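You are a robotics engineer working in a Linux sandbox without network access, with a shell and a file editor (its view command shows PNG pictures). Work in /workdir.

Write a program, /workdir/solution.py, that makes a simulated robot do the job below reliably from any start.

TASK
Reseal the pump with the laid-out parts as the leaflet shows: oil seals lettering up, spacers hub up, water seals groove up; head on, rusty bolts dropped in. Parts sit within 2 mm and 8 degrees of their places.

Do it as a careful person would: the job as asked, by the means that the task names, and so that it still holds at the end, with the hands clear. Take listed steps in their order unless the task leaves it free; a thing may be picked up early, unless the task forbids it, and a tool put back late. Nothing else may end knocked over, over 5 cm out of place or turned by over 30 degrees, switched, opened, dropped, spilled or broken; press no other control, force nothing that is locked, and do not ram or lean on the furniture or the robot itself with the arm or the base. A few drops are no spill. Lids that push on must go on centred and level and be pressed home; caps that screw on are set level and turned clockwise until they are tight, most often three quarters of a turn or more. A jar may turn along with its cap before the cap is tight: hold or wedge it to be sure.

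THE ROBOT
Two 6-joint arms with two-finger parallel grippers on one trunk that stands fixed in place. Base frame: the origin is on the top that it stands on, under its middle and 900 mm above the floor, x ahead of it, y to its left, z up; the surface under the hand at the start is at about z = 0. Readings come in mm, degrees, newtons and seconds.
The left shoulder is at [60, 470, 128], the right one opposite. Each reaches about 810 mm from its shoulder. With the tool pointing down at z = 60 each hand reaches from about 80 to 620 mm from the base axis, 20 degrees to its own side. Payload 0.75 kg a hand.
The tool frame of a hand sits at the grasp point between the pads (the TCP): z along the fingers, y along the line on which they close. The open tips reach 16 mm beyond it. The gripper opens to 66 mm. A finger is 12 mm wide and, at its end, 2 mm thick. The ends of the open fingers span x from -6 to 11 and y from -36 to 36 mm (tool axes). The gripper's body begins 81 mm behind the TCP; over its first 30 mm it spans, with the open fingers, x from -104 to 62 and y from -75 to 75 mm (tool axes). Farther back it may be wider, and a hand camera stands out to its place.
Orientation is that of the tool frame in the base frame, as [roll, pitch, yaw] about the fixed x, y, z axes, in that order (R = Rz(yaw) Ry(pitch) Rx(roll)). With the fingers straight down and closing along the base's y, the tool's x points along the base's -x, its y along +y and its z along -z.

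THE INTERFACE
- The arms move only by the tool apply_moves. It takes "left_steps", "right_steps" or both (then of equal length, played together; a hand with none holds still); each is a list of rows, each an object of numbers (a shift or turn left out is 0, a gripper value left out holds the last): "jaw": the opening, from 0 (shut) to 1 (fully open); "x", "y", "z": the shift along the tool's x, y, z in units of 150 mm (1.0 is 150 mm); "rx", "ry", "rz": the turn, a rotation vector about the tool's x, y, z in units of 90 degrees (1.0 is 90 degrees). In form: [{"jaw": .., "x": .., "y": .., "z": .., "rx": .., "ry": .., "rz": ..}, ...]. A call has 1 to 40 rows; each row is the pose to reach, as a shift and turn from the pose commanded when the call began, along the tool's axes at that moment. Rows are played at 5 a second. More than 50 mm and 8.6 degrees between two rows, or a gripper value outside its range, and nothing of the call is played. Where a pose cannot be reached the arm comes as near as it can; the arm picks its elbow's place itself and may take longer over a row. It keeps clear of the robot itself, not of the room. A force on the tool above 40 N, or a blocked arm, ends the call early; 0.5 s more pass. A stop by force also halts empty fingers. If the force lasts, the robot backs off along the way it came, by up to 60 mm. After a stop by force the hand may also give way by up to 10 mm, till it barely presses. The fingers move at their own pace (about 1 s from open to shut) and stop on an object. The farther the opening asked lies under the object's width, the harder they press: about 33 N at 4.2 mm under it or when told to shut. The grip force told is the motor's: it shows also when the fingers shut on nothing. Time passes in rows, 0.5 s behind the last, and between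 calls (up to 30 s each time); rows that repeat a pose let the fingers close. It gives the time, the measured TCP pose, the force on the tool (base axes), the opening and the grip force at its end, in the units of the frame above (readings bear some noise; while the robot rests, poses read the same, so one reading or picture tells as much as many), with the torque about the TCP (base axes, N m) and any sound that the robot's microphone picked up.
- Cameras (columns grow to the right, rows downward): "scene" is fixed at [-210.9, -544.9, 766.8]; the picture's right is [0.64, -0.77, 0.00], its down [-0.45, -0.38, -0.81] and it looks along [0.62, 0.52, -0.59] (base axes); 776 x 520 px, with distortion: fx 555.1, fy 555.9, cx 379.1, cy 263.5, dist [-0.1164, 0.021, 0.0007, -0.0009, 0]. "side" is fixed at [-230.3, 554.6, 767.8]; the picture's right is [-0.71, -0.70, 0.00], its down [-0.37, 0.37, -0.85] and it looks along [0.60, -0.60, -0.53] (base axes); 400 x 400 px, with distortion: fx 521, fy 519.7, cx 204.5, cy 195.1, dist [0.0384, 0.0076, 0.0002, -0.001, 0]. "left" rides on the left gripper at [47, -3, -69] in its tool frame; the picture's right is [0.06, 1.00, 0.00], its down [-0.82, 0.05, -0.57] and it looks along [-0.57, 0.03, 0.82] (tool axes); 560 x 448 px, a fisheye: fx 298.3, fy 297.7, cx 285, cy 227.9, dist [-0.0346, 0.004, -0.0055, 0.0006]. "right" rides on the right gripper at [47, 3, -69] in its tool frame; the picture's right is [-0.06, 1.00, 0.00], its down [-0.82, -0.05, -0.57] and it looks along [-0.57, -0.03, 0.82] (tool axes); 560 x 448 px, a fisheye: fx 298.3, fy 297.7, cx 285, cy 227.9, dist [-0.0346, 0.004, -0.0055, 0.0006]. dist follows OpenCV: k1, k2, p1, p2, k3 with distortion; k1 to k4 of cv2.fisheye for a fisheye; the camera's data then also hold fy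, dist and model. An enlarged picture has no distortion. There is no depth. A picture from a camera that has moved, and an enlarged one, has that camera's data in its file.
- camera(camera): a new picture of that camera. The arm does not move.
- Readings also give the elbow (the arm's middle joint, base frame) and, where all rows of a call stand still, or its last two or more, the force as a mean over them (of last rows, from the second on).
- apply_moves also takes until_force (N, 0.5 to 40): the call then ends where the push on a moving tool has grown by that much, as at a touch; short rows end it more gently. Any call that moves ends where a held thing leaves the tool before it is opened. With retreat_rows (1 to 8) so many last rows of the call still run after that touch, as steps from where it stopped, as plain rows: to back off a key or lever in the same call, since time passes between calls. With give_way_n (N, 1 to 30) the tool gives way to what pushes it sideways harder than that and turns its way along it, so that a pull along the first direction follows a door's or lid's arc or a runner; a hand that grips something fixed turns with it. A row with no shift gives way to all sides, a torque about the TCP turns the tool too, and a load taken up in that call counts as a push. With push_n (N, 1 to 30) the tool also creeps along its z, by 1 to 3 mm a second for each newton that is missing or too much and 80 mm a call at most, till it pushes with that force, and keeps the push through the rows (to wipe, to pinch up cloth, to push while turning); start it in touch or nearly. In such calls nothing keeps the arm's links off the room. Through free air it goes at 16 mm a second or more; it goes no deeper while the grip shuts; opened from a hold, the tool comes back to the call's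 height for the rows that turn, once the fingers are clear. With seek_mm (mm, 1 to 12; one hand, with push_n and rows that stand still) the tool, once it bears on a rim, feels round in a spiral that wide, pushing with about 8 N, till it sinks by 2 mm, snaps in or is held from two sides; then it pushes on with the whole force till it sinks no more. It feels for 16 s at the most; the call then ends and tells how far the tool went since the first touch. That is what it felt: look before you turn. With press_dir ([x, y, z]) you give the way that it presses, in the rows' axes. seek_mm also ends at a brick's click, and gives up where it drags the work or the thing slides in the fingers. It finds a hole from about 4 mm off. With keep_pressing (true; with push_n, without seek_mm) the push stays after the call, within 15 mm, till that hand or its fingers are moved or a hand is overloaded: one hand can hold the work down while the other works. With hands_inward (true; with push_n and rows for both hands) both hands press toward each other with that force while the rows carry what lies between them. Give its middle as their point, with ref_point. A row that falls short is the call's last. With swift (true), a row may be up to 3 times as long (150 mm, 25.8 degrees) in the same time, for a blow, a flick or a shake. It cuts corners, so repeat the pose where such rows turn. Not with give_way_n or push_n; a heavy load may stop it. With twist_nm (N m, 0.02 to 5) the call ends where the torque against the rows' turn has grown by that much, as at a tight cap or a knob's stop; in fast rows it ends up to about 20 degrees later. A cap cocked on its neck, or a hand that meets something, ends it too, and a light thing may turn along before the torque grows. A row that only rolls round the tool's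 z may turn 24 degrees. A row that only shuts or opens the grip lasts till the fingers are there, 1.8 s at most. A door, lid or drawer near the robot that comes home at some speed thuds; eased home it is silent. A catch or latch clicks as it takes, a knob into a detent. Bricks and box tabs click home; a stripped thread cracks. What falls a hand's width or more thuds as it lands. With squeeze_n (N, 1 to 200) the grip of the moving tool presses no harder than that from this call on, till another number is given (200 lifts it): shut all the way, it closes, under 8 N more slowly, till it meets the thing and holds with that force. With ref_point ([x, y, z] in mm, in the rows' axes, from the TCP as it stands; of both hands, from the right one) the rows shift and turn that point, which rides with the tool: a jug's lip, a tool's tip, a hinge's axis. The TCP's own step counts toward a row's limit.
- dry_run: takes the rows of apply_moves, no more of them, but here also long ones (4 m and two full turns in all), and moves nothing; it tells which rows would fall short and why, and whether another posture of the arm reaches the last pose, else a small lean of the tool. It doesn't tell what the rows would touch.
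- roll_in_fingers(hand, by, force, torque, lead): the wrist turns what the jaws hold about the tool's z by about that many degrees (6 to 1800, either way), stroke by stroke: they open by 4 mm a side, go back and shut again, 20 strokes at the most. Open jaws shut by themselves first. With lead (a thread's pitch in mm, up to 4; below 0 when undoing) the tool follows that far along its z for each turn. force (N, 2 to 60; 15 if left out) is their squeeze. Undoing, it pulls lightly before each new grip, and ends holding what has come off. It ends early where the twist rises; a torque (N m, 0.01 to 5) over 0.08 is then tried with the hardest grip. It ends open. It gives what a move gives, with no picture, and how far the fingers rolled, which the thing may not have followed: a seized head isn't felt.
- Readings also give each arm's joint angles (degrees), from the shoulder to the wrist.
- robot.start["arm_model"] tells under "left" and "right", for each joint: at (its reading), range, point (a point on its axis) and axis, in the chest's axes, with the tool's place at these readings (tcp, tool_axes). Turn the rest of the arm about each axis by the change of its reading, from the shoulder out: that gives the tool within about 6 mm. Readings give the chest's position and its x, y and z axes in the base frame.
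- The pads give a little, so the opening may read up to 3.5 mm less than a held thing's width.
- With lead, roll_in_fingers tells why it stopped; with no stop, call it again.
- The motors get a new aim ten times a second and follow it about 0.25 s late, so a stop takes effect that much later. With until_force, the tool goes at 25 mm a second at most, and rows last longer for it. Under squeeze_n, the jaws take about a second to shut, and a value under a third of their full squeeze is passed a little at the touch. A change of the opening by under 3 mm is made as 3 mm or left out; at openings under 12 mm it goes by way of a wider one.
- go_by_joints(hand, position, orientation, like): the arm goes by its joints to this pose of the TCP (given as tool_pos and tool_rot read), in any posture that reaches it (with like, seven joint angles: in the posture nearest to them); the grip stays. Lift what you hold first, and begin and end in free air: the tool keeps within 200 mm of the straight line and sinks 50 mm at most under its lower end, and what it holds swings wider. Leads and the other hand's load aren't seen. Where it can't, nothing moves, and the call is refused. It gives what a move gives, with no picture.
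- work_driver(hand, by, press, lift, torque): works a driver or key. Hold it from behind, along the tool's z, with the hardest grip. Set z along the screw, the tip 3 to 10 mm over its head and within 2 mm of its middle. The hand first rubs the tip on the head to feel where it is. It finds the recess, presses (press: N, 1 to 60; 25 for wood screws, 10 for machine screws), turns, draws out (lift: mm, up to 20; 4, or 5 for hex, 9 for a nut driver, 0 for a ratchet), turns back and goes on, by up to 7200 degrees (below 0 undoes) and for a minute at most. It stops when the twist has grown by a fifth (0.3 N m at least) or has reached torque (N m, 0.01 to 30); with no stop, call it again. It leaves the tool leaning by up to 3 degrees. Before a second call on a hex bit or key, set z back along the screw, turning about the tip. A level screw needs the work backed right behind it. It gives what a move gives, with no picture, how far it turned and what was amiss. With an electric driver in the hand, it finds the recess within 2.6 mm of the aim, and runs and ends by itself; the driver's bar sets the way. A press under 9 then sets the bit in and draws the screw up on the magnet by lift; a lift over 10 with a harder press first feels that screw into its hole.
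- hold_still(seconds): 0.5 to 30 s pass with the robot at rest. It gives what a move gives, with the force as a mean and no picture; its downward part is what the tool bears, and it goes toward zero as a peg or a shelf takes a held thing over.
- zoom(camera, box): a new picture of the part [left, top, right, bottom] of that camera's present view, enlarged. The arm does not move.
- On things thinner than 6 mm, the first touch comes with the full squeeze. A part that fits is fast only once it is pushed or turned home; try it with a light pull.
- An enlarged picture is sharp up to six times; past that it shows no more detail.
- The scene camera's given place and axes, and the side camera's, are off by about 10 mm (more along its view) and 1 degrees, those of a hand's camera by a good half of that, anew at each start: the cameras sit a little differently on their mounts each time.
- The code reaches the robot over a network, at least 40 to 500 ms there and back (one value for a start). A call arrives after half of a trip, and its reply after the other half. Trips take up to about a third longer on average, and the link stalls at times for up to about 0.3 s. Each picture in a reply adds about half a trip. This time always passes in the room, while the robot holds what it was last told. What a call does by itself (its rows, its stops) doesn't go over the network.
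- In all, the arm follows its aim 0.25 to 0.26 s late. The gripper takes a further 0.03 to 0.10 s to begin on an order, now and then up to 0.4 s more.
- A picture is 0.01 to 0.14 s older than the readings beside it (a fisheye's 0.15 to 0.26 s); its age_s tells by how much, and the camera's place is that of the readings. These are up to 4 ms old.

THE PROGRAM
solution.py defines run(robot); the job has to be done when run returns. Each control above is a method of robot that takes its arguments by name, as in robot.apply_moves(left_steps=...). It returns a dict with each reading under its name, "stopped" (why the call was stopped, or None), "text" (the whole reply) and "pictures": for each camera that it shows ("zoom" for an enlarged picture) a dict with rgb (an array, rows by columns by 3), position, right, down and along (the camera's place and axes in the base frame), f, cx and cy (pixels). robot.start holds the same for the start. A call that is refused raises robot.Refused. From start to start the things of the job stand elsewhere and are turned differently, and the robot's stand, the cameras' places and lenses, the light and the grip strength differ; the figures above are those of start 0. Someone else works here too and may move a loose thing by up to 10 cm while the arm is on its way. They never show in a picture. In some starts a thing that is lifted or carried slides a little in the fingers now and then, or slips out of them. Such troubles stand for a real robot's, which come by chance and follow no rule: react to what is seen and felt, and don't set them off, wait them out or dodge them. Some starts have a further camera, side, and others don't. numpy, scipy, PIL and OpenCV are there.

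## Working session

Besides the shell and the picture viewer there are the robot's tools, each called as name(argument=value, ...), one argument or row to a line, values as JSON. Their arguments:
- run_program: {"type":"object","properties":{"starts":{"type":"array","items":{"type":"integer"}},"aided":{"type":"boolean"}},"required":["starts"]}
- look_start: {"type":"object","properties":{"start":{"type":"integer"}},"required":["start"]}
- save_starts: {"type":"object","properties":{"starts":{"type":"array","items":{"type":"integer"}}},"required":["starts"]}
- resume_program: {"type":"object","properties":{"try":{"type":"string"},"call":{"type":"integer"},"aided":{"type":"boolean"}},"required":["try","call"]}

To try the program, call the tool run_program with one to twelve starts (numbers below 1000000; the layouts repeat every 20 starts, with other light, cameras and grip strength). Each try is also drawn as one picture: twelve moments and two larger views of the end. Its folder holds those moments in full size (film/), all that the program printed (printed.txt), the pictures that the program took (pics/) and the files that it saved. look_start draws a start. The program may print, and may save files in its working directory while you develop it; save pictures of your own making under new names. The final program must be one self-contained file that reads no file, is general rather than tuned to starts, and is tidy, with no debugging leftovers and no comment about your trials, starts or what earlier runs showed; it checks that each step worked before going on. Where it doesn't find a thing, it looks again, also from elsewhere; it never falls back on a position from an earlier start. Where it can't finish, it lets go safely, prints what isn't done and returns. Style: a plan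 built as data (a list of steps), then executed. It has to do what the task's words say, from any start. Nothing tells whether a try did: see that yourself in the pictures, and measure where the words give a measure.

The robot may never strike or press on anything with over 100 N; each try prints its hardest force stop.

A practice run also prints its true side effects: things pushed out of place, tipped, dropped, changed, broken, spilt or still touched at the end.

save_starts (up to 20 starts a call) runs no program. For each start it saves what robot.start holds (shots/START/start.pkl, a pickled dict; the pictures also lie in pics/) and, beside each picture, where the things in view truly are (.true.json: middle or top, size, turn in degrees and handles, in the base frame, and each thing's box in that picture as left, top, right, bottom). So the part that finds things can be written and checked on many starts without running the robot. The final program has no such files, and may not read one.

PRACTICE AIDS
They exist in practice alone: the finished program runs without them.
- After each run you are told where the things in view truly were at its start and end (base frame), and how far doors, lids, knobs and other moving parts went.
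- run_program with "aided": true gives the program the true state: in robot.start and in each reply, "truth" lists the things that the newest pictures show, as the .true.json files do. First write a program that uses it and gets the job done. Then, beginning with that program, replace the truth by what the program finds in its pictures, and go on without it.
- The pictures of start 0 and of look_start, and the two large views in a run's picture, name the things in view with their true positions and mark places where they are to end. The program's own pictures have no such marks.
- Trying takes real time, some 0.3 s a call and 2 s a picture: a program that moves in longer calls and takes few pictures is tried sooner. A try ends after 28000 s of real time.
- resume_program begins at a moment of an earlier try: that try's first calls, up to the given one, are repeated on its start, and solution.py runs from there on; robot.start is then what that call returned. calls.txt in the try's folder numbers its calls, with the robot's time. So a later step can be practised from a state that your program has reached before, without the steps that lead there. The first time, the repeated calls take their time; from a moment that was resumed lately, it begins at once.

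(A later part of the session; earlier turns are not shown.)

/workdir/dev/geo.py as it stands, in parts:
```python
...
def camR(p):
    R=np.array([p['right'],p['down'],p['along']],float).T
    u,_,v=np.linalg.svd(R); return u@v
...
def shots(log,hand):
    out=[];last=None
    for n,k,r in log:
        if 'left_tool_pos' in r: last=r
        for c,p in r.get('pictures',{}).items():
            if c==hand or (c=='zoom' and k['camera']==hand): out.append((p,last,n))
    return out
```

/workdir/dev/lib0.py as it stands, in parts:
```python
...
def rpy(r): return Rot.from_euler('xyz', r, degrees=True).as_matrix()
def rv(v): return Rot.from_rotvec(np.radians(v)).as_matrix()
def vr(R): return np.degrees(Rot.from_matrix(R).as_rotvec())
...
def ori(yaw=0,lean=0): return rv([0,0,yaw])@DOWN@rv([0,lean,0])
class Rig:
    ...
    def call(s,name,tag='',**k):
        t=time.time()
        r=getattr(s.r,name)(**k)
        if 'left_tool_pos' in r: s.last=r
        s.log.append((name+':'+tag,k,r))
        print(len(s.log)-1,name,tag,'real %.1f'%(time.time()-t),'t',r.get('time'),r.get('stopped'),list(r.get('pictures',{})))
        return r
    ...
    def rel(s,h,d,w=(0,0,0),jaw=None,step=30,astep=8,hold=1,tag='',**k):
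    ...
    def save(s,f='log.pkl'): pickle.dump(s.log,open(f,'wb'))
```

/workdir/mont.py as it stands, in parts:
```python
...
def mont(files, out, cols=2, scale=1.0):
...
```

```bash
cd /workdir; cat > dev/kin.py <<'E'
import numpy as np
from lib0 import rv,vr,rpy
IDX=[0,1,3,4,5,6]
class Kin:
    def __init__(s,m):
        s.ax=np.array(m['axis'])[IDX]; s.ax/=np.linalg.norm(s.ax,axis=1,keepdims=True); s.pt=np.array(m['point'])[IDX]+[0,0,128]; s.at=np.array(m['at'])[IDX]
        s.tcp=np.array(m['tcp'])+[0,0,128]; u,_,v=np.linalg.svd(np.array(m['tool_axes']).T); s.R=u@v
    def chain(s,q):
        R=np.eye(3);t=np.zeros(3); ax=[];pt=[]
        for k in range(6):
            a=s.ax[k];p=s.pt[k]; ax.append(R@a);pt.append(R@p+t)
            Q=rv(a*(q[k]-s.at[k])); t=R@(p-Q@p)+t; R=R@Q
        return np.array(ax),np.array(pt),R@s.tcp+t,R@s.R
    def jac(s,q):
        ax,pt,p,R=s.chain(q); return np.vstack([np.cross(ax,p-pt).T*np.pi/180,ax.T]),p,R
    def ik(s,p,R,q):
        q=np.array(q,float)
        for _ in range(20):
            J,p0,R0=s.jac(q); e=np.r_[p-p0,vr(R@R0.T)]; d=np.linalg.solve(J.T@J+1e-4*np.eye(6),J.T@e); q+=d*min(1,15/(np.abs(d).max()+1e-9))
            if np.abs(d).max()<1e-4: break
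        return q
E
cat > dev/fr.py <<'E'
import sys; from geo import *; from kin import *
np.set_printoptions(suppress=True,linewidth=200,precision=2)
for run in sys.argv[1:]:
    log=pickle.load(open(f'/workdir/runs/{run}/log.pkl','rb')); h='left'; K=Kin(log[0][2]['arm_model'][h]); r=log[0][2]
    p=np.array(r[h+'_tool_pos']); p[2]=250; R=ori(0); n0=0
    for n,k,r in log:
        if h+'_steps' in k:
            w=k[h+'_steps'][-1]; p=p+R@np.array([w['x'],w['y'],w['z']])*150; R=R@rv(np.array([w['rx'],w['ry'],w['rz']])*90)
        if h+'_tool_pos' not in r: continue
        q=K.ik(np.array(r[h+'_tool_pos']),rpy(r[h+'_tool_rot']),np.array(r[h+'_joint angles'])[IDX]); qc=K.ik(p,R,q); J,_,_=K.jac(q)
        J[:3]*=180/np.pi/1000; tau=J.T@np.r_[r[h+'_ft_force'],r[h+'_wrist_torque']]
        print('dq',(q-qp).round(1) if n0 else '','cmd-q',qc-q,'tau',tau, r['stopped'] or ''); qp=q; n0+=1
        if n0>8 and '004' in run: break
print(log[14][2]['text'][:400])
E
cd dev; python3 fr.py 003_start0 004_start0 004_start1
```

```text
dq  cmd-q [ 0.02 -0.53 -0.25 -0.05 -0.14  0.31] tau [ 0.36  0.07  0.14  0.15  0.06 -0.03] 
dq [-0.   0.  -0.1  0.   0.2 -0. ] cmd-q [ 0.03 -0.57 -0.18 -0.07 -0.32  0.32] tau [-0.36  0.55  1.57 -0.08  0.99 -0.01] 
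dq [ -7.3  19.   -8.4  -0.1 -11.4  -7.3] cmd-q [-0.13  0.2  -1.41  0.13 -0.06  0.38] tau [-0.2   1.99  5.15 -0.2   4.4   0.01] 
dq [  0.1   2.3   8.7  -0.  -12.1   0.2] cmd-q [-0.25  0.22 -0.68  0.22  0.1   0.32] tau [ 0.18 -2.11 -1.33  0.04 -0.01  0.01] 
dq [-0.2  0.1  0.9  0.4 -0.1 -0.1] cmd-q [-0.16  0.09 -0.64 -0.14  0.27  0.37] tau [-0.04 -1.88 -1.64 -0.12 -0.44 -0.05] 
dq [-0.   0.   0.  -0.4  0.3 -0.2] cmd-q [-0.04 -0.08 -0.66 -0.14  0.18  0.6 ] tau [-0.21  0.32  1.86  0.03  1.4  -0.  ] 
dq [ -0.    0.2 -18.1   0.   18.8   0.5] cmd-q [ 0.17 -1.3  -0.13 -0.15 -0.26  0.36] tau [-0.53  2.9   3.24 -0.32  1.77  0.01] 
dq [ -7.1 -30.   47.4   0.2 -18.6  -7.6] cmd-q [ 0.32 -1.65  0.7  -0.17 -0.7   0.66] tau [-0.03 -0.01 -4.23  0.16 -2.84  0.05] 
dq  cmd-q [ 0.02 -0.53 -0.25 -0.05 -0.14  0.31] tau [ 0.36  0.07  0.14  0.15  0.06 -0.03] 
dq [-0.   0.  -0.1  0.   0.2 -0. ] cmd-q [ 0.03 -0.57 -0.18 -0.07 -0.32  0.32] tau [-0.33  0.56  1.56 -0.07  0.97 -0.01] 
dq [-14.5  -8.9  22.7   0.  -13.9 -14.2] cmd-q [-0.15 -1.47  0.34  0.09 -0.85  0.16] tau [-0.19 -0.32 -4.2  -0.23 -2.78  0.  ] 
dq [ -0.1  -0.2  11.2   0.  -13.4  -0.3] cmd-q [-0.18  0.02 -0.01 -0.02 -0.51  0.34] tau [ 0.43 -2.14 -1.86  0.27 -0.03  0.01] 
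dq [  2.5  -2.3   6.4 -19.5 -19.   11.6] cmd-q [ 0.43 -1.24  0.04 -0.53 -0.55  0.79] tau [ 0.44 -0.2  -4.3  -0.33 -2.56  0.06] 
dq [  0.3  12.7 -27.3  19.2  29.8 -53.8] cmd-q [ 0.05 -0.51 -0.13 -0.09 -0.19  0.21] tau [-0.43  1.23  4.41 -0.25  2.82  0.01] 
dq [  4.7   3.5  -8.5   0.    6.  -40. ] cmd-q [ 0.14 -0.25 -0.4  -0.09 -0.1   0.18] tau [ 0.03  1.45  4.56 -0.07  3.09  0.01] 
dq [  7.3  -6.5  14.3  -2.9 -26.3  52.6] cmd-q [ 0.19 -1.32 -0.25 -0.27 -0.36  0.61] tau [-0.21  0.26 -2.45 -0.01 -1.88  0.03] 
dq [ -1.3  31.9 -59.2   0.6  37.5  26.7] cmd-q [-1.23  1.72 -0.    2.2   3.86 13.88] tau [ 0.13 -0.91 -0.38 -0.09  0.11 -0.01] 
dq  cmd-q [-0.01 -0.59 -0.26  0.03 -0.16  0.3 ] tau [ 0.15 -0.24 -0.03  0.04  0.06  0.01] 
dq [-0.   0.  -0.   0.   0.   0.1] cmd-q [ 0.01 -0.59 -0.21  0.02 -0.2   0.22] tau [-0.08  0.51  1.22  0.02  0.59 -0.01] 
dq [-13.6  -4.2  15.5  -0.1 -11.5 -13.2] cmd-q [-0.22 -1.74  0.51  0.35 -0.58 -0.23] tau [-0.21 -0.14 -4.39 -0.14 -3.1   0.02] 
dq [ -0.1  -0.3  11.7   0.3 -13.4  -0.6] cmd-q [-0.24 -0.45  0.05  0.15 -0.22 -0.06] tau [-0.13 -1.83 -2.77 -0.11 -0.85  0.02] 
dq [  2.6  -2.8   6.3 -19.2 -19.2  11.2] cmd-q [ 0.17 -1.35  0.04 -0.56 -0.09  0.61] tau [ 0.58  0.21 -3.52 -0.17 -2.28  0.03] 
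dq [ -0.1  12.4 -26.2  18.5  29.8 -53. ] cmd-q [ 0.07  0.12 -1.29  0.1   0.54 -0.15] tau [-0.61  1.56  5.07 -0.29  3.17  0.02] 
dq [  5.1   4.6 -10.4   0.5   6.8 -40.2] cmd-q [ 0.02 -0.   -0.94 -0.03  0.23 -0.3 ] tau [-0.67  2.3   5.29 -0.28  3.33  0.02] 
dq [  7.1  -6.6  14.5  -2.7 -26.3  51.9] cmd-q [ 0.13 -1.63  0.15 -0.32 -0.6   0.64] tau [ 0.54 -0.63 -5.19  0.18 -3.65  0.01] 
dq [ -1.1  31.3 -56.   -0.   36.5  27.4] cmd-q [-1.47  0.66  0.    2.47  3.2  13.87] tau [-0.15  0.96  1.67 -0.08  2.   -0.04] 
time: 17.5
left_tool_pos: [424.2, 20.7, 168.0]
left_tool_rot: [-178.3, 6.9, 164.2]
left_ft_force: [-5.3, 7.0, -1.9]
left_wrist_torque: [0.2, 0.09, -0.02]
left_gripper_width: 66.0
left_gripper_force: 0.0
left_joint angles: [51.9, 51.5, 0.0, 19.5, -2.7, 102.5, 35.2]
left_elbow: [228.0, 256.0, 267.8]
left hand out of reach, approached as far as the arm can: row 5 (row 5: the arm is stretched; short b
```

```bash
cd /workdir; cat > solution.py <<'E'
import sys; sys.path.insert(0,'/workdir/dev')
from lib0 import *
def run(robot):
    import builtins
    f=open('out.txt','w'); import lib0; lib0.print=lambda *a: builtins.print(*a,file=f,flush=True)
    g=Rig(robot)
    try:
        g.rel('left',[-50,100,60])
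        for ax in (2,0,1):
            e=np.eye(3)[ax]
            for d in [20]+[-2]*7+[1.5]*7:
                g.rel('left',e*d,hold=0)
        g.call('hold_still',seconds=3)
        g.rel('left',[0,0,-30]); g.call('hold_still',seconds=1); g.call('hold_still',seconds=3);g.call('hold_still',seconds=10)
        g.rel('left',[0,0,20],step=2); g.call('hold_still',seconds=3)
        g.rel('left',[0,0,-20],step=20); g.rel('left',[0,0,20],step=20);g.rel('left',[0,0,-20],step=20); g.rel('left',[0,0,20],step=20)
        for k in range(3):
            g.rel('left',[100,0,0]); g.rel('left',[-100,0,0])
        g.rel('left',[0,0,0],[0,0,60]); g.rel('left',[0,0,0],[0,0,-60]);g.rel('left',[0,0,0],[0,30,0]); g.rel('left',[0,0,0],[0,-30,0])
    finally: g.save()
E
```

```text
(no output)
```

run_program(
  starts=[0],
)

```text
start 0: the program ran to its end; ended at 101 s after 67 calls; force stops 0; side effects: none; picture: runs/005_start0/film.png
truly, at the start (base frame, mm): oil seal middle [211.0, -197.0, 2.0], turned 63.0 degrees; oil seal middle [441.0, 84.0, 2.0], turned 178.0 degrees; oil seal middle [355.0, 98.0, 2.0], turned 126.0 degrees; clean brass spacer middle [289.0, 27.0, 4.0], turned -12.0 degrees; clean brass spacer middle [439.0, 29.0, 4.0], turned 81.0 degrees; scuffed brass spacer middle [371.0, -260.0, 4.0], turned -100.0 degrees; water seal middle [343.0, -88.0, 4.0], turned -48.0 degrees; water seal middle [491.0, 51.0, 3.0], turned 167.0 degrees; water seal middle [265.0, -181.0, 3.0], turned -9.0 degrees; brass pump head middle [550.0, -29.0, 24.0], turned -9.0 degrees; rusty bolt middle [423.0, -32.0, 4.0], turned -19.0 degrees; rusty bolt middle [350.0, 10.0, 4.0], turned 0.0 degrees; rusty bolt middle [278.0, -18.0, 4.0], turned -179.0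 degrees; rusty bolt middle [223.0, 19.0, 4.0], turned -124.0 degrees; rusty bolt middle [215.0, -69.0, 4.0], turned -72.0 degrees; right pump plunger middle [390.0, 180.0, 84.0], slid to -3.5 (shut -4.0, open 4.0)
truly, at the end (base frame, mm): oil seal middle [211.0, -197.0, 2.0], turned 63.0 degrees; oil seal middle [441.0, 84.0, 2.0], turned 178.0 degrees; oil seal middle [355.0, 98.0, 2.0], turned 126.0 degrees; clean brass spacer middle [289.0, 27.0, 4.0], turned -12.0 degrees; clean brass spacer middle [439.0, 29.0, 4.0], turned 81.0 degrees; scuffed brass spacer middle [371.0, -260.0, 4.0], turned -100.0 degrees; water seal middle [343.0, -88.0, 4.0], turned -48.0 degrees; water seal middle [491.0, 51.0, 3.0], turned 167.0 degrees; water seal middle [265.0, -181.0, 3.0], turned -9.0 degrees; brass pump head middle [550.0, -29.0, 24.0], turned -9.0 degrees; rusty bolt middle [423.0, -32.0, 4.0], turned -19.0 degrees; rusty bolt middle [350.0, 10.0, 4.0], turned 0.0 degrees; rusty bolt middle [278.0, -18.0, 4.0], turned -179.0 degrees; rusty bolt middle [223.0, 19.0, 4.0], turned -124.0 degrees; rusty bolt middle [215.0, -69.0, 4.0], turned -72.0 degrees; middle pump plunger middle [390.0, 210.0, 91.0], slid to 3.5 (shut -4.0, open 4.0)
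truly, parts that move: right pump plunger slides from -4 (shut) to 4 (open) mm: -3.5 at the start, -3.5 to -3.5 on the way, -3.5 at the end; middle pump plunger slides from -4 (shut) to 4 (open) mm: 3.5 at the start, 3.5 to 3.5 on the way, 3.5 at the end
```

```bash
cd /workdir; cat > dev/fr.py <<'E'
import sys; from geo import *; from kin import *
np.set_printoptions(suppress=True,linewidth=200,precision=2,formatter={'float':lambda x:'%5.2f'%x})
for run in sys.argv[1:]:
    log=pickle.load(open(f'/workdir/runs/{run}/log.pkl','rb')); h='left'; K=Kin(log[0][2]['arm_model'][h]); r=log[0][2]
    p=np.array(r[h+'_tool_pos']); p[2]=250; R=ori(0); n0=0
    for n,k,r in log:
        d=np.zeros(3)
        if h+'_steps' in k:
            w=k[h+'_steps'][-1]; d=np.array([w['x'],w['y'],w['z']])*150; p=p+R@d; R=R@rv(np.array([w['rx'],w['ry'],w['rz']])*90)
        if h+'_tool_pos' not in r: continue
        q=K.ik(np.array(r[h+'_tool_pos']),rpy(r[h+'_tool_rot']),np.array(r[h+'_joint angles'])[IDX]); qc=K.ik(p,R,q)
        print('%5.1f'%r['time'],' '.join('%g'%x for x in d.round(1)).ljust(10),'e',np.array(r[h+'_tool_pos'])-p,'c-q',qc-q,'F',*r[h+'_ft_force'])
E
cd dev; python3 fr.py 005_start0
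```

```text
  0.0 0 0 0      e [ 0.00  0.00 -5.50] c-q [ 0.02 -0.53 -0.25 -0.05 -0.14  0.31] F -0.9 0.0 -0.4
  1.9 -50 100 60 e [ 0.30 -0.80 -8.50] c-q [-0.09 -1.55  0.54  0.06 -0.84  0.12] F 12.1 -8.9 2.8
  2.9 0 0 20     e [-0.10 -0.20 -5.00] c-q [-0.07 -1.14  0.65  0.09 -0.99  0.32] F 8.9 -7.2 3.2
  4.0 -0 -0 -2   e [-0.30 -0.10 -7.80] c-q [-0.08 -1.17  0.15  0.09 -0.46  0.32] F 7.6 -5.7 -0.5
  5.0 -0 -0 -2   e [-0.80  0.30 -9.70] c-q [-0.06 -1.24 -0.13  0.05 -0.34  0.35] F 4.1 -3.1 -3.5
  6.0 -0 -0 -2   e [-1.60  1.20 -11.40] c-q [-0.02 -1.29 -0.39  0.02 -0.38  0.40] F -1.3 0.1 -5.2
  7.0 -0 -0 -2   e [-1.30  1.00 -10.80] c-q [-0.04 -1.28 -0.29  0.08 -0.42  0.36] F -1.8 0.5 -5.9
  8.1 -0 -0 -2   e [-1.20  1.10 -11.40] c-q [ 0.00 -1.34 -0.32  0.02 -0.40  0.42] F -0.5 0.9 -6.5
  9.2 -0 -0 -2   e [-0.90  0.70 -10.90] c-q [-0.03 -1.26 -0.33  0.06 -0.25  0.37] F -1.8 1.6 -6.4
 10.1 -0 -0 -2   e [-0.80  0.50 -11.80] c-q [-0.05 -1.41 -0.30  0.08 -0.28  0.36] F -1.6 0.8 -6.3
 11.1 0 0 1.5    e [-0.70  0.40 -10.00] c-q [-0.05 -1.31 -0.09  0.06 -0.44  0.36] F 4.0 -3.3 -1.1
 12.1 0 0 1.5    e [-0.10  0.00 -8.30] c-q [-0.06 -1.26  0.18  0.11 -0.54  0.34] F 6.0 -5.3 2.7
 13.1 0 0 1.5    e [-0.30  0.20 -8.10] c-q [-0.02 -1.17  0.08  0.03 -0.48  0.39] F 10.0 -8.1 4.0
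 14.3 0 0 1.5    e [-0.10  0.00 -7.00] c-q [-0.02 -1.11  0.21  0.02 -0.52  0.39] F 8.7 -7.4 2.8
 15.3 0 0 1.5    e [-0.40  0.00 -7.40] c-q [-0.08 -1.12  0.15  0.09 -0.51  0.32] F 9.1 -7.5 3.9
 16.3 0 0 1.5    e [-0.10 -0.20 -6.00] c-q [-0.07 -1.06  0.34  0.08 -0.62  0.33] F 5.9 -5.3 3.4
 17.3 0 0 1.5    e [-0.20  0.00 -6.00] c-q [-0.05 -1.03  0.29  0.08 -0.61  0.34] F 7.7 -7.4 2.6
 18.3 20 0 0     e [ 0.80  1.10 -9.70] c-q [ 0.19 -1.39  0.01  0.00 -0.33  0.60] F 11.6 -9.8 2.8
 19.3 -2 -0 -0   e [-1.50  1.40 -9.90] c-q [-0.03 -1.07 -0.46  0.08 -0.24  0.38] F 3.7 -3.5 -0.8
 20.3 -2 -0 -0   e [-3.00  0.80 -9.00] c-q [-0.22 -0.80 -0.65  0.07 -0.18  0.18] F -4.6 3.6 -3.9
 21.4 -2 -0 -0   e [-3.30  1.00 -7.40] c-q [-0.21 -0.40 -0.88  0.03  0.08  0.19] F -7.0 5.8 -4.3
 22.4 -2 -0 -0   e [-3.50  0.60 -4.50] c-q [-0.30 -0.19 -0.61  0.09 -0.19  0.10] F -9.5 7.4 -4.5
 23.4 -2 -0 -0   e [-3.00  0.80 -4.80] c-q [-0.19 -0.20 -0.65  0.02 -0.07  0.21] F -9.1 7.8 -4.8
 24.4 -2 -0 -0   e [-1.70  0.80 -4.30] c-q [-0.08 -0.38 -0.31  0.02 -0.24  0.33] F -9.2 8.0 -4.5
 25.5 -2 -0 -0   e [-2.00  0.50 -4.50] c-q [-0.13 -0.38 -0.35  0.02 -0.20  0.27] F -9.8 8.0 -4.6
 26.5 1.5 0 0    e [-0.40  0.50 -4.40] c-q [ 0.01 -0.61 -0.00  0.02 -0.31  0.41] F -6.4 5.3 -3.7
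 27.4 1.5 0 0    e [ 1.10  0.50 -4.40] c-q [ 0.14 -0.83  0.31  0.02 -0.40  0.44] F 0.2 0.3 0.4
 28.5 1.5 0 0    e [ 2.10  0.60 -5.40] c-q [ 0.23 -1.09  0.47  0.03 -0.44  0.53] F 7.6 -5.1 3.6
 29.6 1.5 0 0    e [ 1.90  0.00 -6.30] c-q [ 0.18 -1.30  0.59 -0.02 -0.56  0.49] F 8.7 -4.9 3.1
 30.6 1.5 0 0    e [ 2.00  0.90 -8.50] c-q [ 0.27 -1.46  0.37  0.01 -0.47  0.58] F 10.0 -8.0 1.8
 31.6 1.5 0 0    e [ 1.90  0.20 -9.60] c-q [ 0.19 -1.65  0.42  0.01 -0.47  0.50] F 12.0 -9.7 2.6
 32.6 1.5 0 0    e [ 2.70  0.40 -9.50] c-q [ 0.28 -1.74  0.56  0.01 -0.52  0.59] F 12.3 -9.7 2.7
 33.6 0 20 0     e [ 1.10 -1.50 -8.10] c-q [-0.10 -1.70  0.70  0.07 -0.70  0.20] F 11.0 -7.8 2.8
 34.7 -0 -2 -0   e [ 0.90  0.70 -8.20] c-q [ 0.13 -1.42  0.30  0.07 -0.59  0.43] F 7.8 -5.4 -0.9
 35.7 -0 -2 -0   e [ 0.30  2.20 -7.90] c-q [ 0.24 -1.14 -0.01  0.06 -0.55  0.55] F 7.1 -4.8 1.9
 36.7 -0 -2 -0   e [-0.40  3.20 -7.60] c-q [ 0.30 -0.91 -0.26  0.06 -0.53  0.60] F 2.2 -1.3 -1.3
 37.7 -0 -2 -0   e [-0.70  3.40 -6.80] c-q [ 0.27 -0.67 -0.42  0.10 -0.39  0.56] F -5.4 4.9 -4.6
 38.7 -0 -2 -0   e [-0.70  3.60 -5.30] c-q [ 0.31 -0.41 -0.47  0.06 -0.32  0.60] F -7.2 6.1 -4.1
 39.7 -0 -2 -0   e [-0.60  4.30 -4.50] c-q [ 0.40 -0.22 -0.57  0.04 -0.27  0.70] F -7.9 6.8 -3.8
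 40.7 -0 -2 -0   e [-1.50  4.20 -4.30] c-q [ 0.31 -0.10 -0.71  0.04 -0.26  0.61] F -8.4 8.2 -4.4
 41.7 0 1.5 0    e [-1.20  2.40 -4.30] c-q [ 0.14 -0.36 -0.35  0.04 -0.35  0.44] F -9.8 7.7 -4.2
 42.7 0 1.5 0    e [-1.10  0.80 -4.30] c-q [-0.06 -0.51 -0.14  0.10 -0.33  0.23] F -2.3 2.3 -0.6
 43.7 0 1.5 0    e [-0.70 -0.10 -4.40] c-q [-0.09 -0.64  0.01  0.03 -0.29  0.31] F -0.3 -0.8 0.6
 44.7 0 1.5 0    e [ 0.00 -0.70 -4.50] c-q [-0.10 -0.91  0.36  0.04 -0.51  0.30] F 4.8 -4.6 3.3
 45.7 0 1.5 0    e [ 0.00 -0.80 -5.60] c-q [-0.12 -1.05  0.33  0.06 -0.48  0.28] F 7.9 -6.9 2.8
 46.6 0 1.5 0    e [-0.70 -0.90 -7.60] c-q [-0.17 -1.16  0.09  0.02 -0.35  0.23] F 8.8 -7.5 3.6
 47.7 0 1.5 0    e [-1.00 -1.60 -8.90] c-q [-0.30 -1.43  0.19  0.05 -0.46  0.11] F 11.0 -7.7 2.4
 51.5 0 0 0      e [-1.30 -1.20 -8.80] c-q [-0.28 -1.33  0.08  0.05 -0.45  0.13] F 9.5 -6.5 0.8
 52.7 0 0 -30    e [-1.70  0.50 -12.70] c-q [-0.12 -1.34 -0.68  0.04 -0.19  0.30] F 0.3 -1.1 -7.2
 54.5 0 0 0      e [-1.70  0.40 -12.30] c-q [-0.12 -1.25 -0.72  0.03 -0.10  0.29] F 0.7 -0.3 -5.7
 58.2 0 0 0      e [-1.30  0.30 -10.80] c-q [-0.09 -1.20 -0.49  0.01 -0.23  0.33] F 2.0 -1.8 -4.5
 69.0 0 0 0      e [-1.00  0.20 -8.70] c-q [-0.09 -0.99 -0.37  0.04 -0.21  0.32] F 5.1 -3.4 -1.1
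 72.0 0 0 20     e [-0.40 -0.20 -2.10] c-q [-0.08 -0.62  0.42  0.04 -0.72  0.32] F 3.9 -4.2 4.9
 75.8 0 0 0      e [-0.50  0.10 -2.60] c-q [-0.02 -0.64  0.34 -0.02 -0.71  0.38] F 2.3 -3.1 2.5
 77.0 0 0 -20    e [-1.10  0.60 -7.80] c-q [-0.05 -0.91 -0.30  0.04 -0.36  0.26] F -4.2 3.2 -6.3
 78.2 0 0 20     e [-0.10  0.50 -1.60] c-q [ 0.06 -0.63  0.52 -0.02 -0.90  0.47] F 5.1 -4.0 5.9
 79.4 0 0 -20    e [-0.10  1.30 -7.30] c-q [ 0.15 -0.93 -0.18 -0.03 -0.40  0.56] F -5.2 3.3 -5.6
 80.7 0 0 20     e [-0.20  1.10 -4.00] c-q [ 0.12 -0.60  0.02 -0.02 -0.42  0.52] F 4.8 -4.0 5.0
 82.5 100 0 0    e [ 0.20  0.10 -5.30] c-q [ 0.10 -1.00  0.07 -0.10 -0.34  0.42] F 7.9 -8.2 2.8
 84.3 -100 0 0   e [-2.90  2.60 -3.00] c-q [ 0.02  0.15 -0.78  0.02 -0.15  0.42] F -8.9 6.3 -5.2
 86.2 100 0 0    e [ 0.50  3.80 -2.90] c-q [ 0.59 -0.30 -0.24 -0.14 -0.51  1.02] F 7.7 -8.3 2.8
 87.9 -100 0 0   e [-0.40  3.40 -3.20] c-q [ 0.34 -0.13 -0.45  0.03 -0.20  0.74] F -9.4 6.9 -5.1
 89.8 100 0 0    e [ 2.50  3.00 -5.50] c-q [ 0.77 -0.83 -0.16 -0.15 -0.21  1.20] F 6.9 -9.0 3.0
 91.5 -100 0 0   e [-4.80  0.70 -2.70] c-q [-0.33  0.26 -0.86 -0.06 -0.11  0.08] F -9.5 7.3 -4.3
 94.3 0 0 0      e [-2.30  1.50 -3.50] c-q [ 0.02 -0.09 -0.56 -0.11 -0.15  0.33] F -9.2 6.5 -3.9
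 96.9 0 0 0      e [-1.80  1.60 -3.40] c-q [ 0.12 -0.11 -0.51 -0.19 -0.12  0.84] F -3.6 2.5 -1.7
 98.7 0 0 0      e [-0.70  1.70 -3.70] c-q [ 0.04 -0.15 -0.61  0.27  0.13  0.42] F -13.8 8.3 -4.8
100.5 0 0 0      e [ 0.70 -0.20 -8.80] c-q [ 0.30 -1.42  0.20 -0.51 -0.41  0.87] F 11.6 -8.5 3.1
```

```bash
cd /workdir/dev; df -h /workdir | tail -1; cat > /tmp/a.py <<'E'
import sys; sys.path.insert(0,'/workdir/dev')
from geo import *; from kin import *
np.set_printoptions(suppress=True,linewidth=200,precision=2)
for i in (0,7):
  s=pickle.load(open(f'/workdir/shots/{i}/start.pkl','rb'))
  for h in ('left','right'):
    K=Kin(s['arm_model'][h]); ax,pt,p,R=K.chain(np.zeros(6)); print(h,ax.round(2).tolist(),pt.round(1).tolist(),p,R.round(2).tolist())
for i in range(0,20,3):
  s=pickle.load(open(f'/workdir/shots/{i}/start.pkl','rb'))
  for h in ('left','right'):
    p=s['pictures'][h]; R=rpy(s[h+'_tool_rot']); print(i,h,R.T@(p['position']-s[h+'_tool_pos']),vr(R.T@camR(p)),p['f'],p['cx'],p['cy'],p['dist'].round(3).tolist(),p['rgb'].shape,s['chest position'])
import cv2
sys.path.insert(0,'/workdir'); from mont import mont
mont([f'/workdir/shots/{i}/pics/000_{h}.png' for i in range(2,20,2) for h in('left','right')],'/tmp/m.png',6,0.55)
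E
python3 /tmp/a.py
```

```text
/dev/vda        252G  1.6G   80G   2% /
left [[0.0, 0.0, -1.0], [-0.0, 1.0, 0.0], [-0.0, 1.0, -0.0], [0.0, 0.0, -1.0], [-0.0, 1.0, 0.0], [-0.0, 0.0, -1.0]] [[60.0, 470.0, 80.0], [60.0, 470.0, 128.0], [119.5, 470.0, 428.1], [119.5, 470.0, 628.1], [119.6, 470.0, 728.1], [119.7, 470.0, 832.8]] [119.63 469.98 927.82] [[1.0, 0.0, -0.0], [-0.0, 1.0, -0.0], [0.0, 0.0, 1.0]]
right [[0.0, 0.0, 1.0], [0.0, 1.0, 0.0], [0.0, 1.0, 0.0], [0.0, -0.0, 1.0], [0.0, 1.0, -0.0], [0.0, 0.0, 1.0]] [[60.0, -470.0, 80.0], [60.0, -470.0, 128.0], [119.5, -470.0, 428.1], [119.5, -470.0, 628.1], [119.6, -470.0, 728.1], [119.6, -470.0, 832.8]] [ 119.49 -469.94  927.78] [[1.0, -0.0, -0.0], [0.0, 1.0, 0.0], [0.0, -0.0, 1.0]]
left [[0.0, 0.0, -1.0], [-0.0, 1.0, 0.0], [-0.0, 1.0, -0.0], [0.0, 0.0, -1.0], [-0.0, 1.0, -0.0], [-0.0, 0.0, -1.0]] [[60.0, 470.0, 80.0], [60.0, 470.0, 128.0], [119.5, 470.0, 428.1], [119.6, 470.0, 628.1], [119.5, 470.1, 728.0], [119.5, 470.0, 832.9]] [119.35 470.   927.88] [[1.0, 0.0, -0.0], [-0.0, 1.0, -0.0], [0.0, 0.0, 1.0]]
right [[0.0, 0.0, 1.0], [-0.0, 1.0, 0.0], [-0.0, 1.0, 0.0], [-0.0, -0.0, 1.0], [0.0, 1.0, 0.0], [-0.0, -0.0, 1.0]] [[60.0, -470.0, 80.0], [60.0, -470.0, 128.0], [119.5, -470.0, 428.1], [119.5, -470.0, 628.1], [119.5, -470.0, 728.1], [119.5, -470.0, 832.8]] [ 119.45 -470.    927.85] [[1.0, -0.0, -0.0], [0.0, 1.0, -0.0], [0.0, 0.0, 1.0]]
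0 left [ 46.5   -3.2  -68.76] [-28.08 -26.48  83.66] 298.3 285.0 227.9 [-0.035, 0.004, -0.006, 0.001] (448, 560, 3) [0.0, -0.2, 128.0]
0 right [ 47.4    2.9  -68.75] [-26.89 -28.6   90.26] 298.3 285.0 227.9 [-0.035, 0.004, -0.006, 0.001] (448, 560, 3) [0.0, -0.2, 128.0]
3 left [ 46.61  -1.55 -69.34] [-28.07 -26.42  83.62] 298.3 285.0 227.9 [-0.035, 0.004, -0.006, 0.001] (448, 560, 3) [-0.1, -0.2, 128.1]
3 right [ 47.27   2.33 -68.61] [-26.96 -28.48  90.17] 298.3 285.0 227.9 [-0.035, 0.004, -0.006, 0.001] (448, 560, 3) [-0.1, -0.2, 128.1]
6 left [ 46.11  -3.02 -68.96] [-28.05 -26.38  83.65] 298.3 285.0 227.9 [-0.035, 0.004, -0.006, 0.001] (448, 560, 3) [-0.1, -0.1, 128.0]
6 right [ 47.1    3.08 -68.76] [-26.78 -28.46  90.22] 298.3 285.0 227.9 [-0.035, 0.004, -0.006, 0.001] (448, 560, 3) [-0.1, -0.1, 128.0]
9 left [ 46.1   -3.76 -69.04] [-28.15 -26.4   83.71] 298.3 285.0 227.9 [-0.035, 0.004, -0.006, 0.001] (448, 560, 3) [-0.0, 0.0, 128.1]
9 right [ 47.05   3.32 -68.9 ] [-26.93 -28.45  90.29] 298.3 285.0 227.9 [-0.035, 0.004, -0.006, 0.001] (448, 560, 3) [-0.0, 0.0, 128.1]
12 left [ 47.38  -3.9  -68.94] [-28.15 -26.45  83.64] 298.3 285.0 227.9 [-0.035, 0.004, -0.006, 0.001] (448, 560, 3) [0.1, -0.1, 128.0]
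12 right [ 46.69   3.2  -68.85] [-26.89 -28.54  90.25] 298.3 285.0 227.9 [-0.035, 0.004, -0.006, 0.001] (448, 560, 3) [0.1, -0.1, 128.0]
15 left [ 47.71  -1.38 -69.03] [-27.97 -26.41  83.63] 298.3 285.0 227.9 [-0.035, 0.004, -0.006, 0.001] (448, 560, 3) [0.1, -0.0, 128.0]
15 right [ 46.97   2.1  -68.7 ] [-26.71 -28.47  90.29] 298.3 285.0 227.9 [-0.035, 0.004, -0.006, 0.001] (448, 560, 3) [0.1, -0.0, 128.0]
18 left [ 47.72  -1.52 -69.03] [-28.1  -26.45  83.62] 298.3 285.0 227.9 [-0.035, 0.004, -0.006, 0.001] (448, 560, 3) [-0.0, 0.1, 128.0]
18 right [ 46.68   2.58 -68.84] [-26.82 -28.43  90.21] 298.3 285.0 227.9 [-0.035, 0.004, -0.006, 0.001] (448, 560, 3) [-0.0, 0.1, 128.0]
```

View /tmp/m.png

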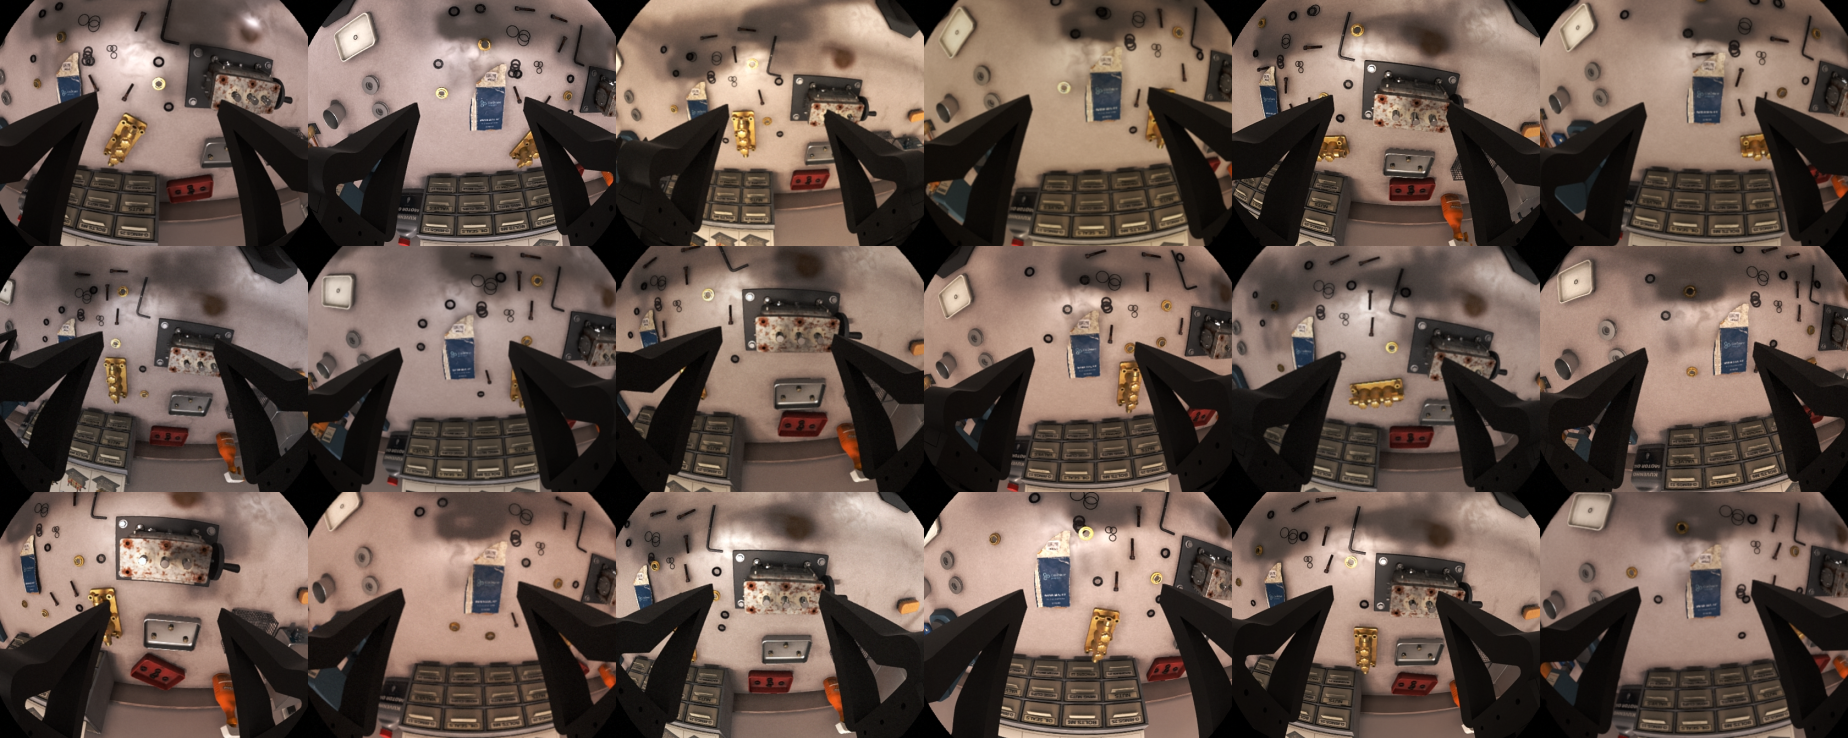

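```bash
cd /workdir/dev; cat > /tmp/a.py <<'E'
import sys; sys.path.insert(0,'/workdir/dev')
from geo import *; from kin import *
np.set_printoptions(suppress=True,linewidth=200,precision=2)
for run in ['004_start0','004_start1']:
  log=pickle.load(open(f'/workdir/runs/{run}/log.pkl','rb')); S=shots(log,'left'); K=Kin(log[0][2]['arm_model']['left'])
  A=[]
  for p,s,_ in S:
    R=rpy(s['left_tool_rot']); q=np.array(s['left_joint angles'])[IDX]; _,_,t,Rk=K.chain(q)
    A.append(np.r_[R.T@(p['position']-s['left_tool_pos']),vr(R.T@camR(p)),t-s['left_tool_pos'],s['chest position'],np.array(s['chest axes'])[0,1:]*1e3,np.array(s['chest axes'])[1,2]*1e3])
  A=np.array(A); print(A[:6]); print(A.mean(0)); print(A.std(0))
E
python3 /tmp/a.py
```

```text
[[ 46.5   -3.2  -68.76 -28.08 -26.48  83.66  -0.22   0.19  -0.38   0.    -0.2  128.    -0.2    0.     0.  ]
 [ 46.27  -3.5  -69.09 -28.1  -26.6   83.63   0.52   0.03   0.02   0.    -0.2  128.     0.     0.     0.  ]
 [ 46.18  -3.67 -68.95 -28.08 -26.48  83.59  -0.08   0.02   0.01   0.    -0.2  128.     0.     0.     0.  ]
 [ 46.21  -3.38 -68.53 -28.   -26.7   83.67   0.03   0.01  -0.09   0.    -0.2  128.     0.     0.     0.  ]
 [ 45.56  -2.82 -68.8  -28.18 -26.49  83.66   0.4   -0.34  -0.37   0.    -0.2  128.     0.     0.     0.  ]
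 [ 46.5   -1.7  -69.   -28.14 -26.49  83.64   0.53   0.33  -0.46   0.    -0.2  128.     0.     0.     0.  ]]
[ 46.37  -3.33 -68.97 -28.1  -26.54  83.62   0.01   0.06  -0.12   0.    -0.2  128.    -0.01   0.     0.  ]
[0.53 0.43 0.37 0.06 0.08 0.05 0.25 0.2  0.32 0.   0.   0.   0.04 0.   0.  ]
[[ 47.7   -3.88 -69.37 -28.06 -26.4   83.5   -0.32   0.17   0.07   0.1   -0.1  128.    -0.2    0.     0.  ]
 [ 47.94  -4.01 -69.25 -28.08 -26.4   83.56  -0.16  -0.42   0.13   0.1   -0.1  128.     0.     0.     0.  ]
 [ 48.03  -3.66 -69.23 -28.1  -26.44  83.57  -0.12  -0.23  -0.07   0.1   -0.1  128.     0.     0.     0.  ]
 [ 47.51  -3.66 -69.34 -28.18 -26.4   83.57   0.14   0.21  -0.1    0.1   -0.1  128.     0.     0.     0.  ]
 [ 46.83  -4.51 -69.29 -28.06 -26.4   83.6   -0.16  -0.16  -0.25   0.1   -0.1  128.     0.     0.     0.  ]
 [ 46.11  -3.84 -69.19 -28.1  -26.44  83.51  -0.19  -0.21   0.39   0.1   -0.1  128.     0.     0.     0.  ]]
[ 47.61  -3.75 -68.97 -28.11 -26.4   83.55  -0.07  -0.05  -0.     0.1   -0.1  128.    -0.01   0.     0.  ]
[0.55 0.66 1.28 0.05 0.09 0.04 0.29 0.24 0.29 0.   0.   0.   0.04 0.   0.  ]
```

```bash
cd /workdir/dev; cat > /tmp/a.py <<'E'
import sys; sys.path.insert(0,'/workdir/dev')
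from geo import *; from kin import *
np.set_printoptions(suppress=True,linewidth=200,precision=2)
for run in ['004_start0','004_start1']:
  log=pickle.load(open(f'/workdir/runs/{run}/log.pkl','rb')); S=shots(log,'left'); K=Kin(log[0][2]['arm_model']['left'])
  A=[];B=[]
  for p,s,_ in S:
    R=rpy(s['left_tool_rot']); A.append(np.c_[R,np.eye(3)]); B.append(p['position']-s['left_tool_pos'])
  A=np.vstack(A);B=np.concatenate(B); x=np.linalg.lstsq(A,B,rcond=None)[0]; print(x); print((B-A@x).reshape(-1,3).T)
E
python3 /tmp/a.py
```

```text
[ 47.09  -2.75 -68.47   0.85  -0.7    0.56]
[[-0.26 -0.02  0.05 -0.07  0.17  0.2  -0.35 -0.37  0.32  0.14  0.04 -0.15 -0.16  0.03  0.22 -0.15  0.1  -0.03  0.2  -0.12  0.2  -0.1  -0.05  0.13  0.  ]
 [ 0.24 -0.05 -0.21  0.07 -0.44  0.11  0.13  0.23 -0.01 -0.12  0.1  -0.1  -0.   -0.16  0.12  0.13 -0.18  0.04  0.03 -0.26 -0.12 -0.01 -0.04  0.53 -0.04]
 [-0.28  0.04 -0.05 -0.16 -0.2  -0.03  0.21 -0.26  1.35  0.05  0.17  0.33 -0.19  0.19  0.02  0.28 -0.31  0.17 -0.29 -0.27 -0.2  -0.31 -0.05 -0.3   0.08]]
[ 47.03  -2.84 -68.33  -0.8   -1.1    0.61]
[[ 0.13 -0.1  -0.22 -0.04 -0.24 -0.2   0.07  1.35 -0.32 -0.02 -0.03 -0.11 -0.04  0.02  0.25 -0.26 -0.04  0.26  0.1   0.   -0.08  0.04 -0.26 -0.15 -0.11]
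 [ 0.05 -0.09  0.3   0.27 -0.23  0.17  0.26 -1.57 -0.01  0.31 -0.5  -0.04  0.19 -0.14 -0.11  0.42 -0.05  0.21  0.39  0.2   0.02 -0.04 -0.04  0.    0.01]
 [ 0.42  0.3   0.29  0.11  0.33  0.25  0.14 -5.95  0.62  0.43  0.35  0.01  0.36  0.2   0.13  0.03  0.35  0.17  0.19  0.28  0.17 -0.06  0.45  0.3   0.13]]
```

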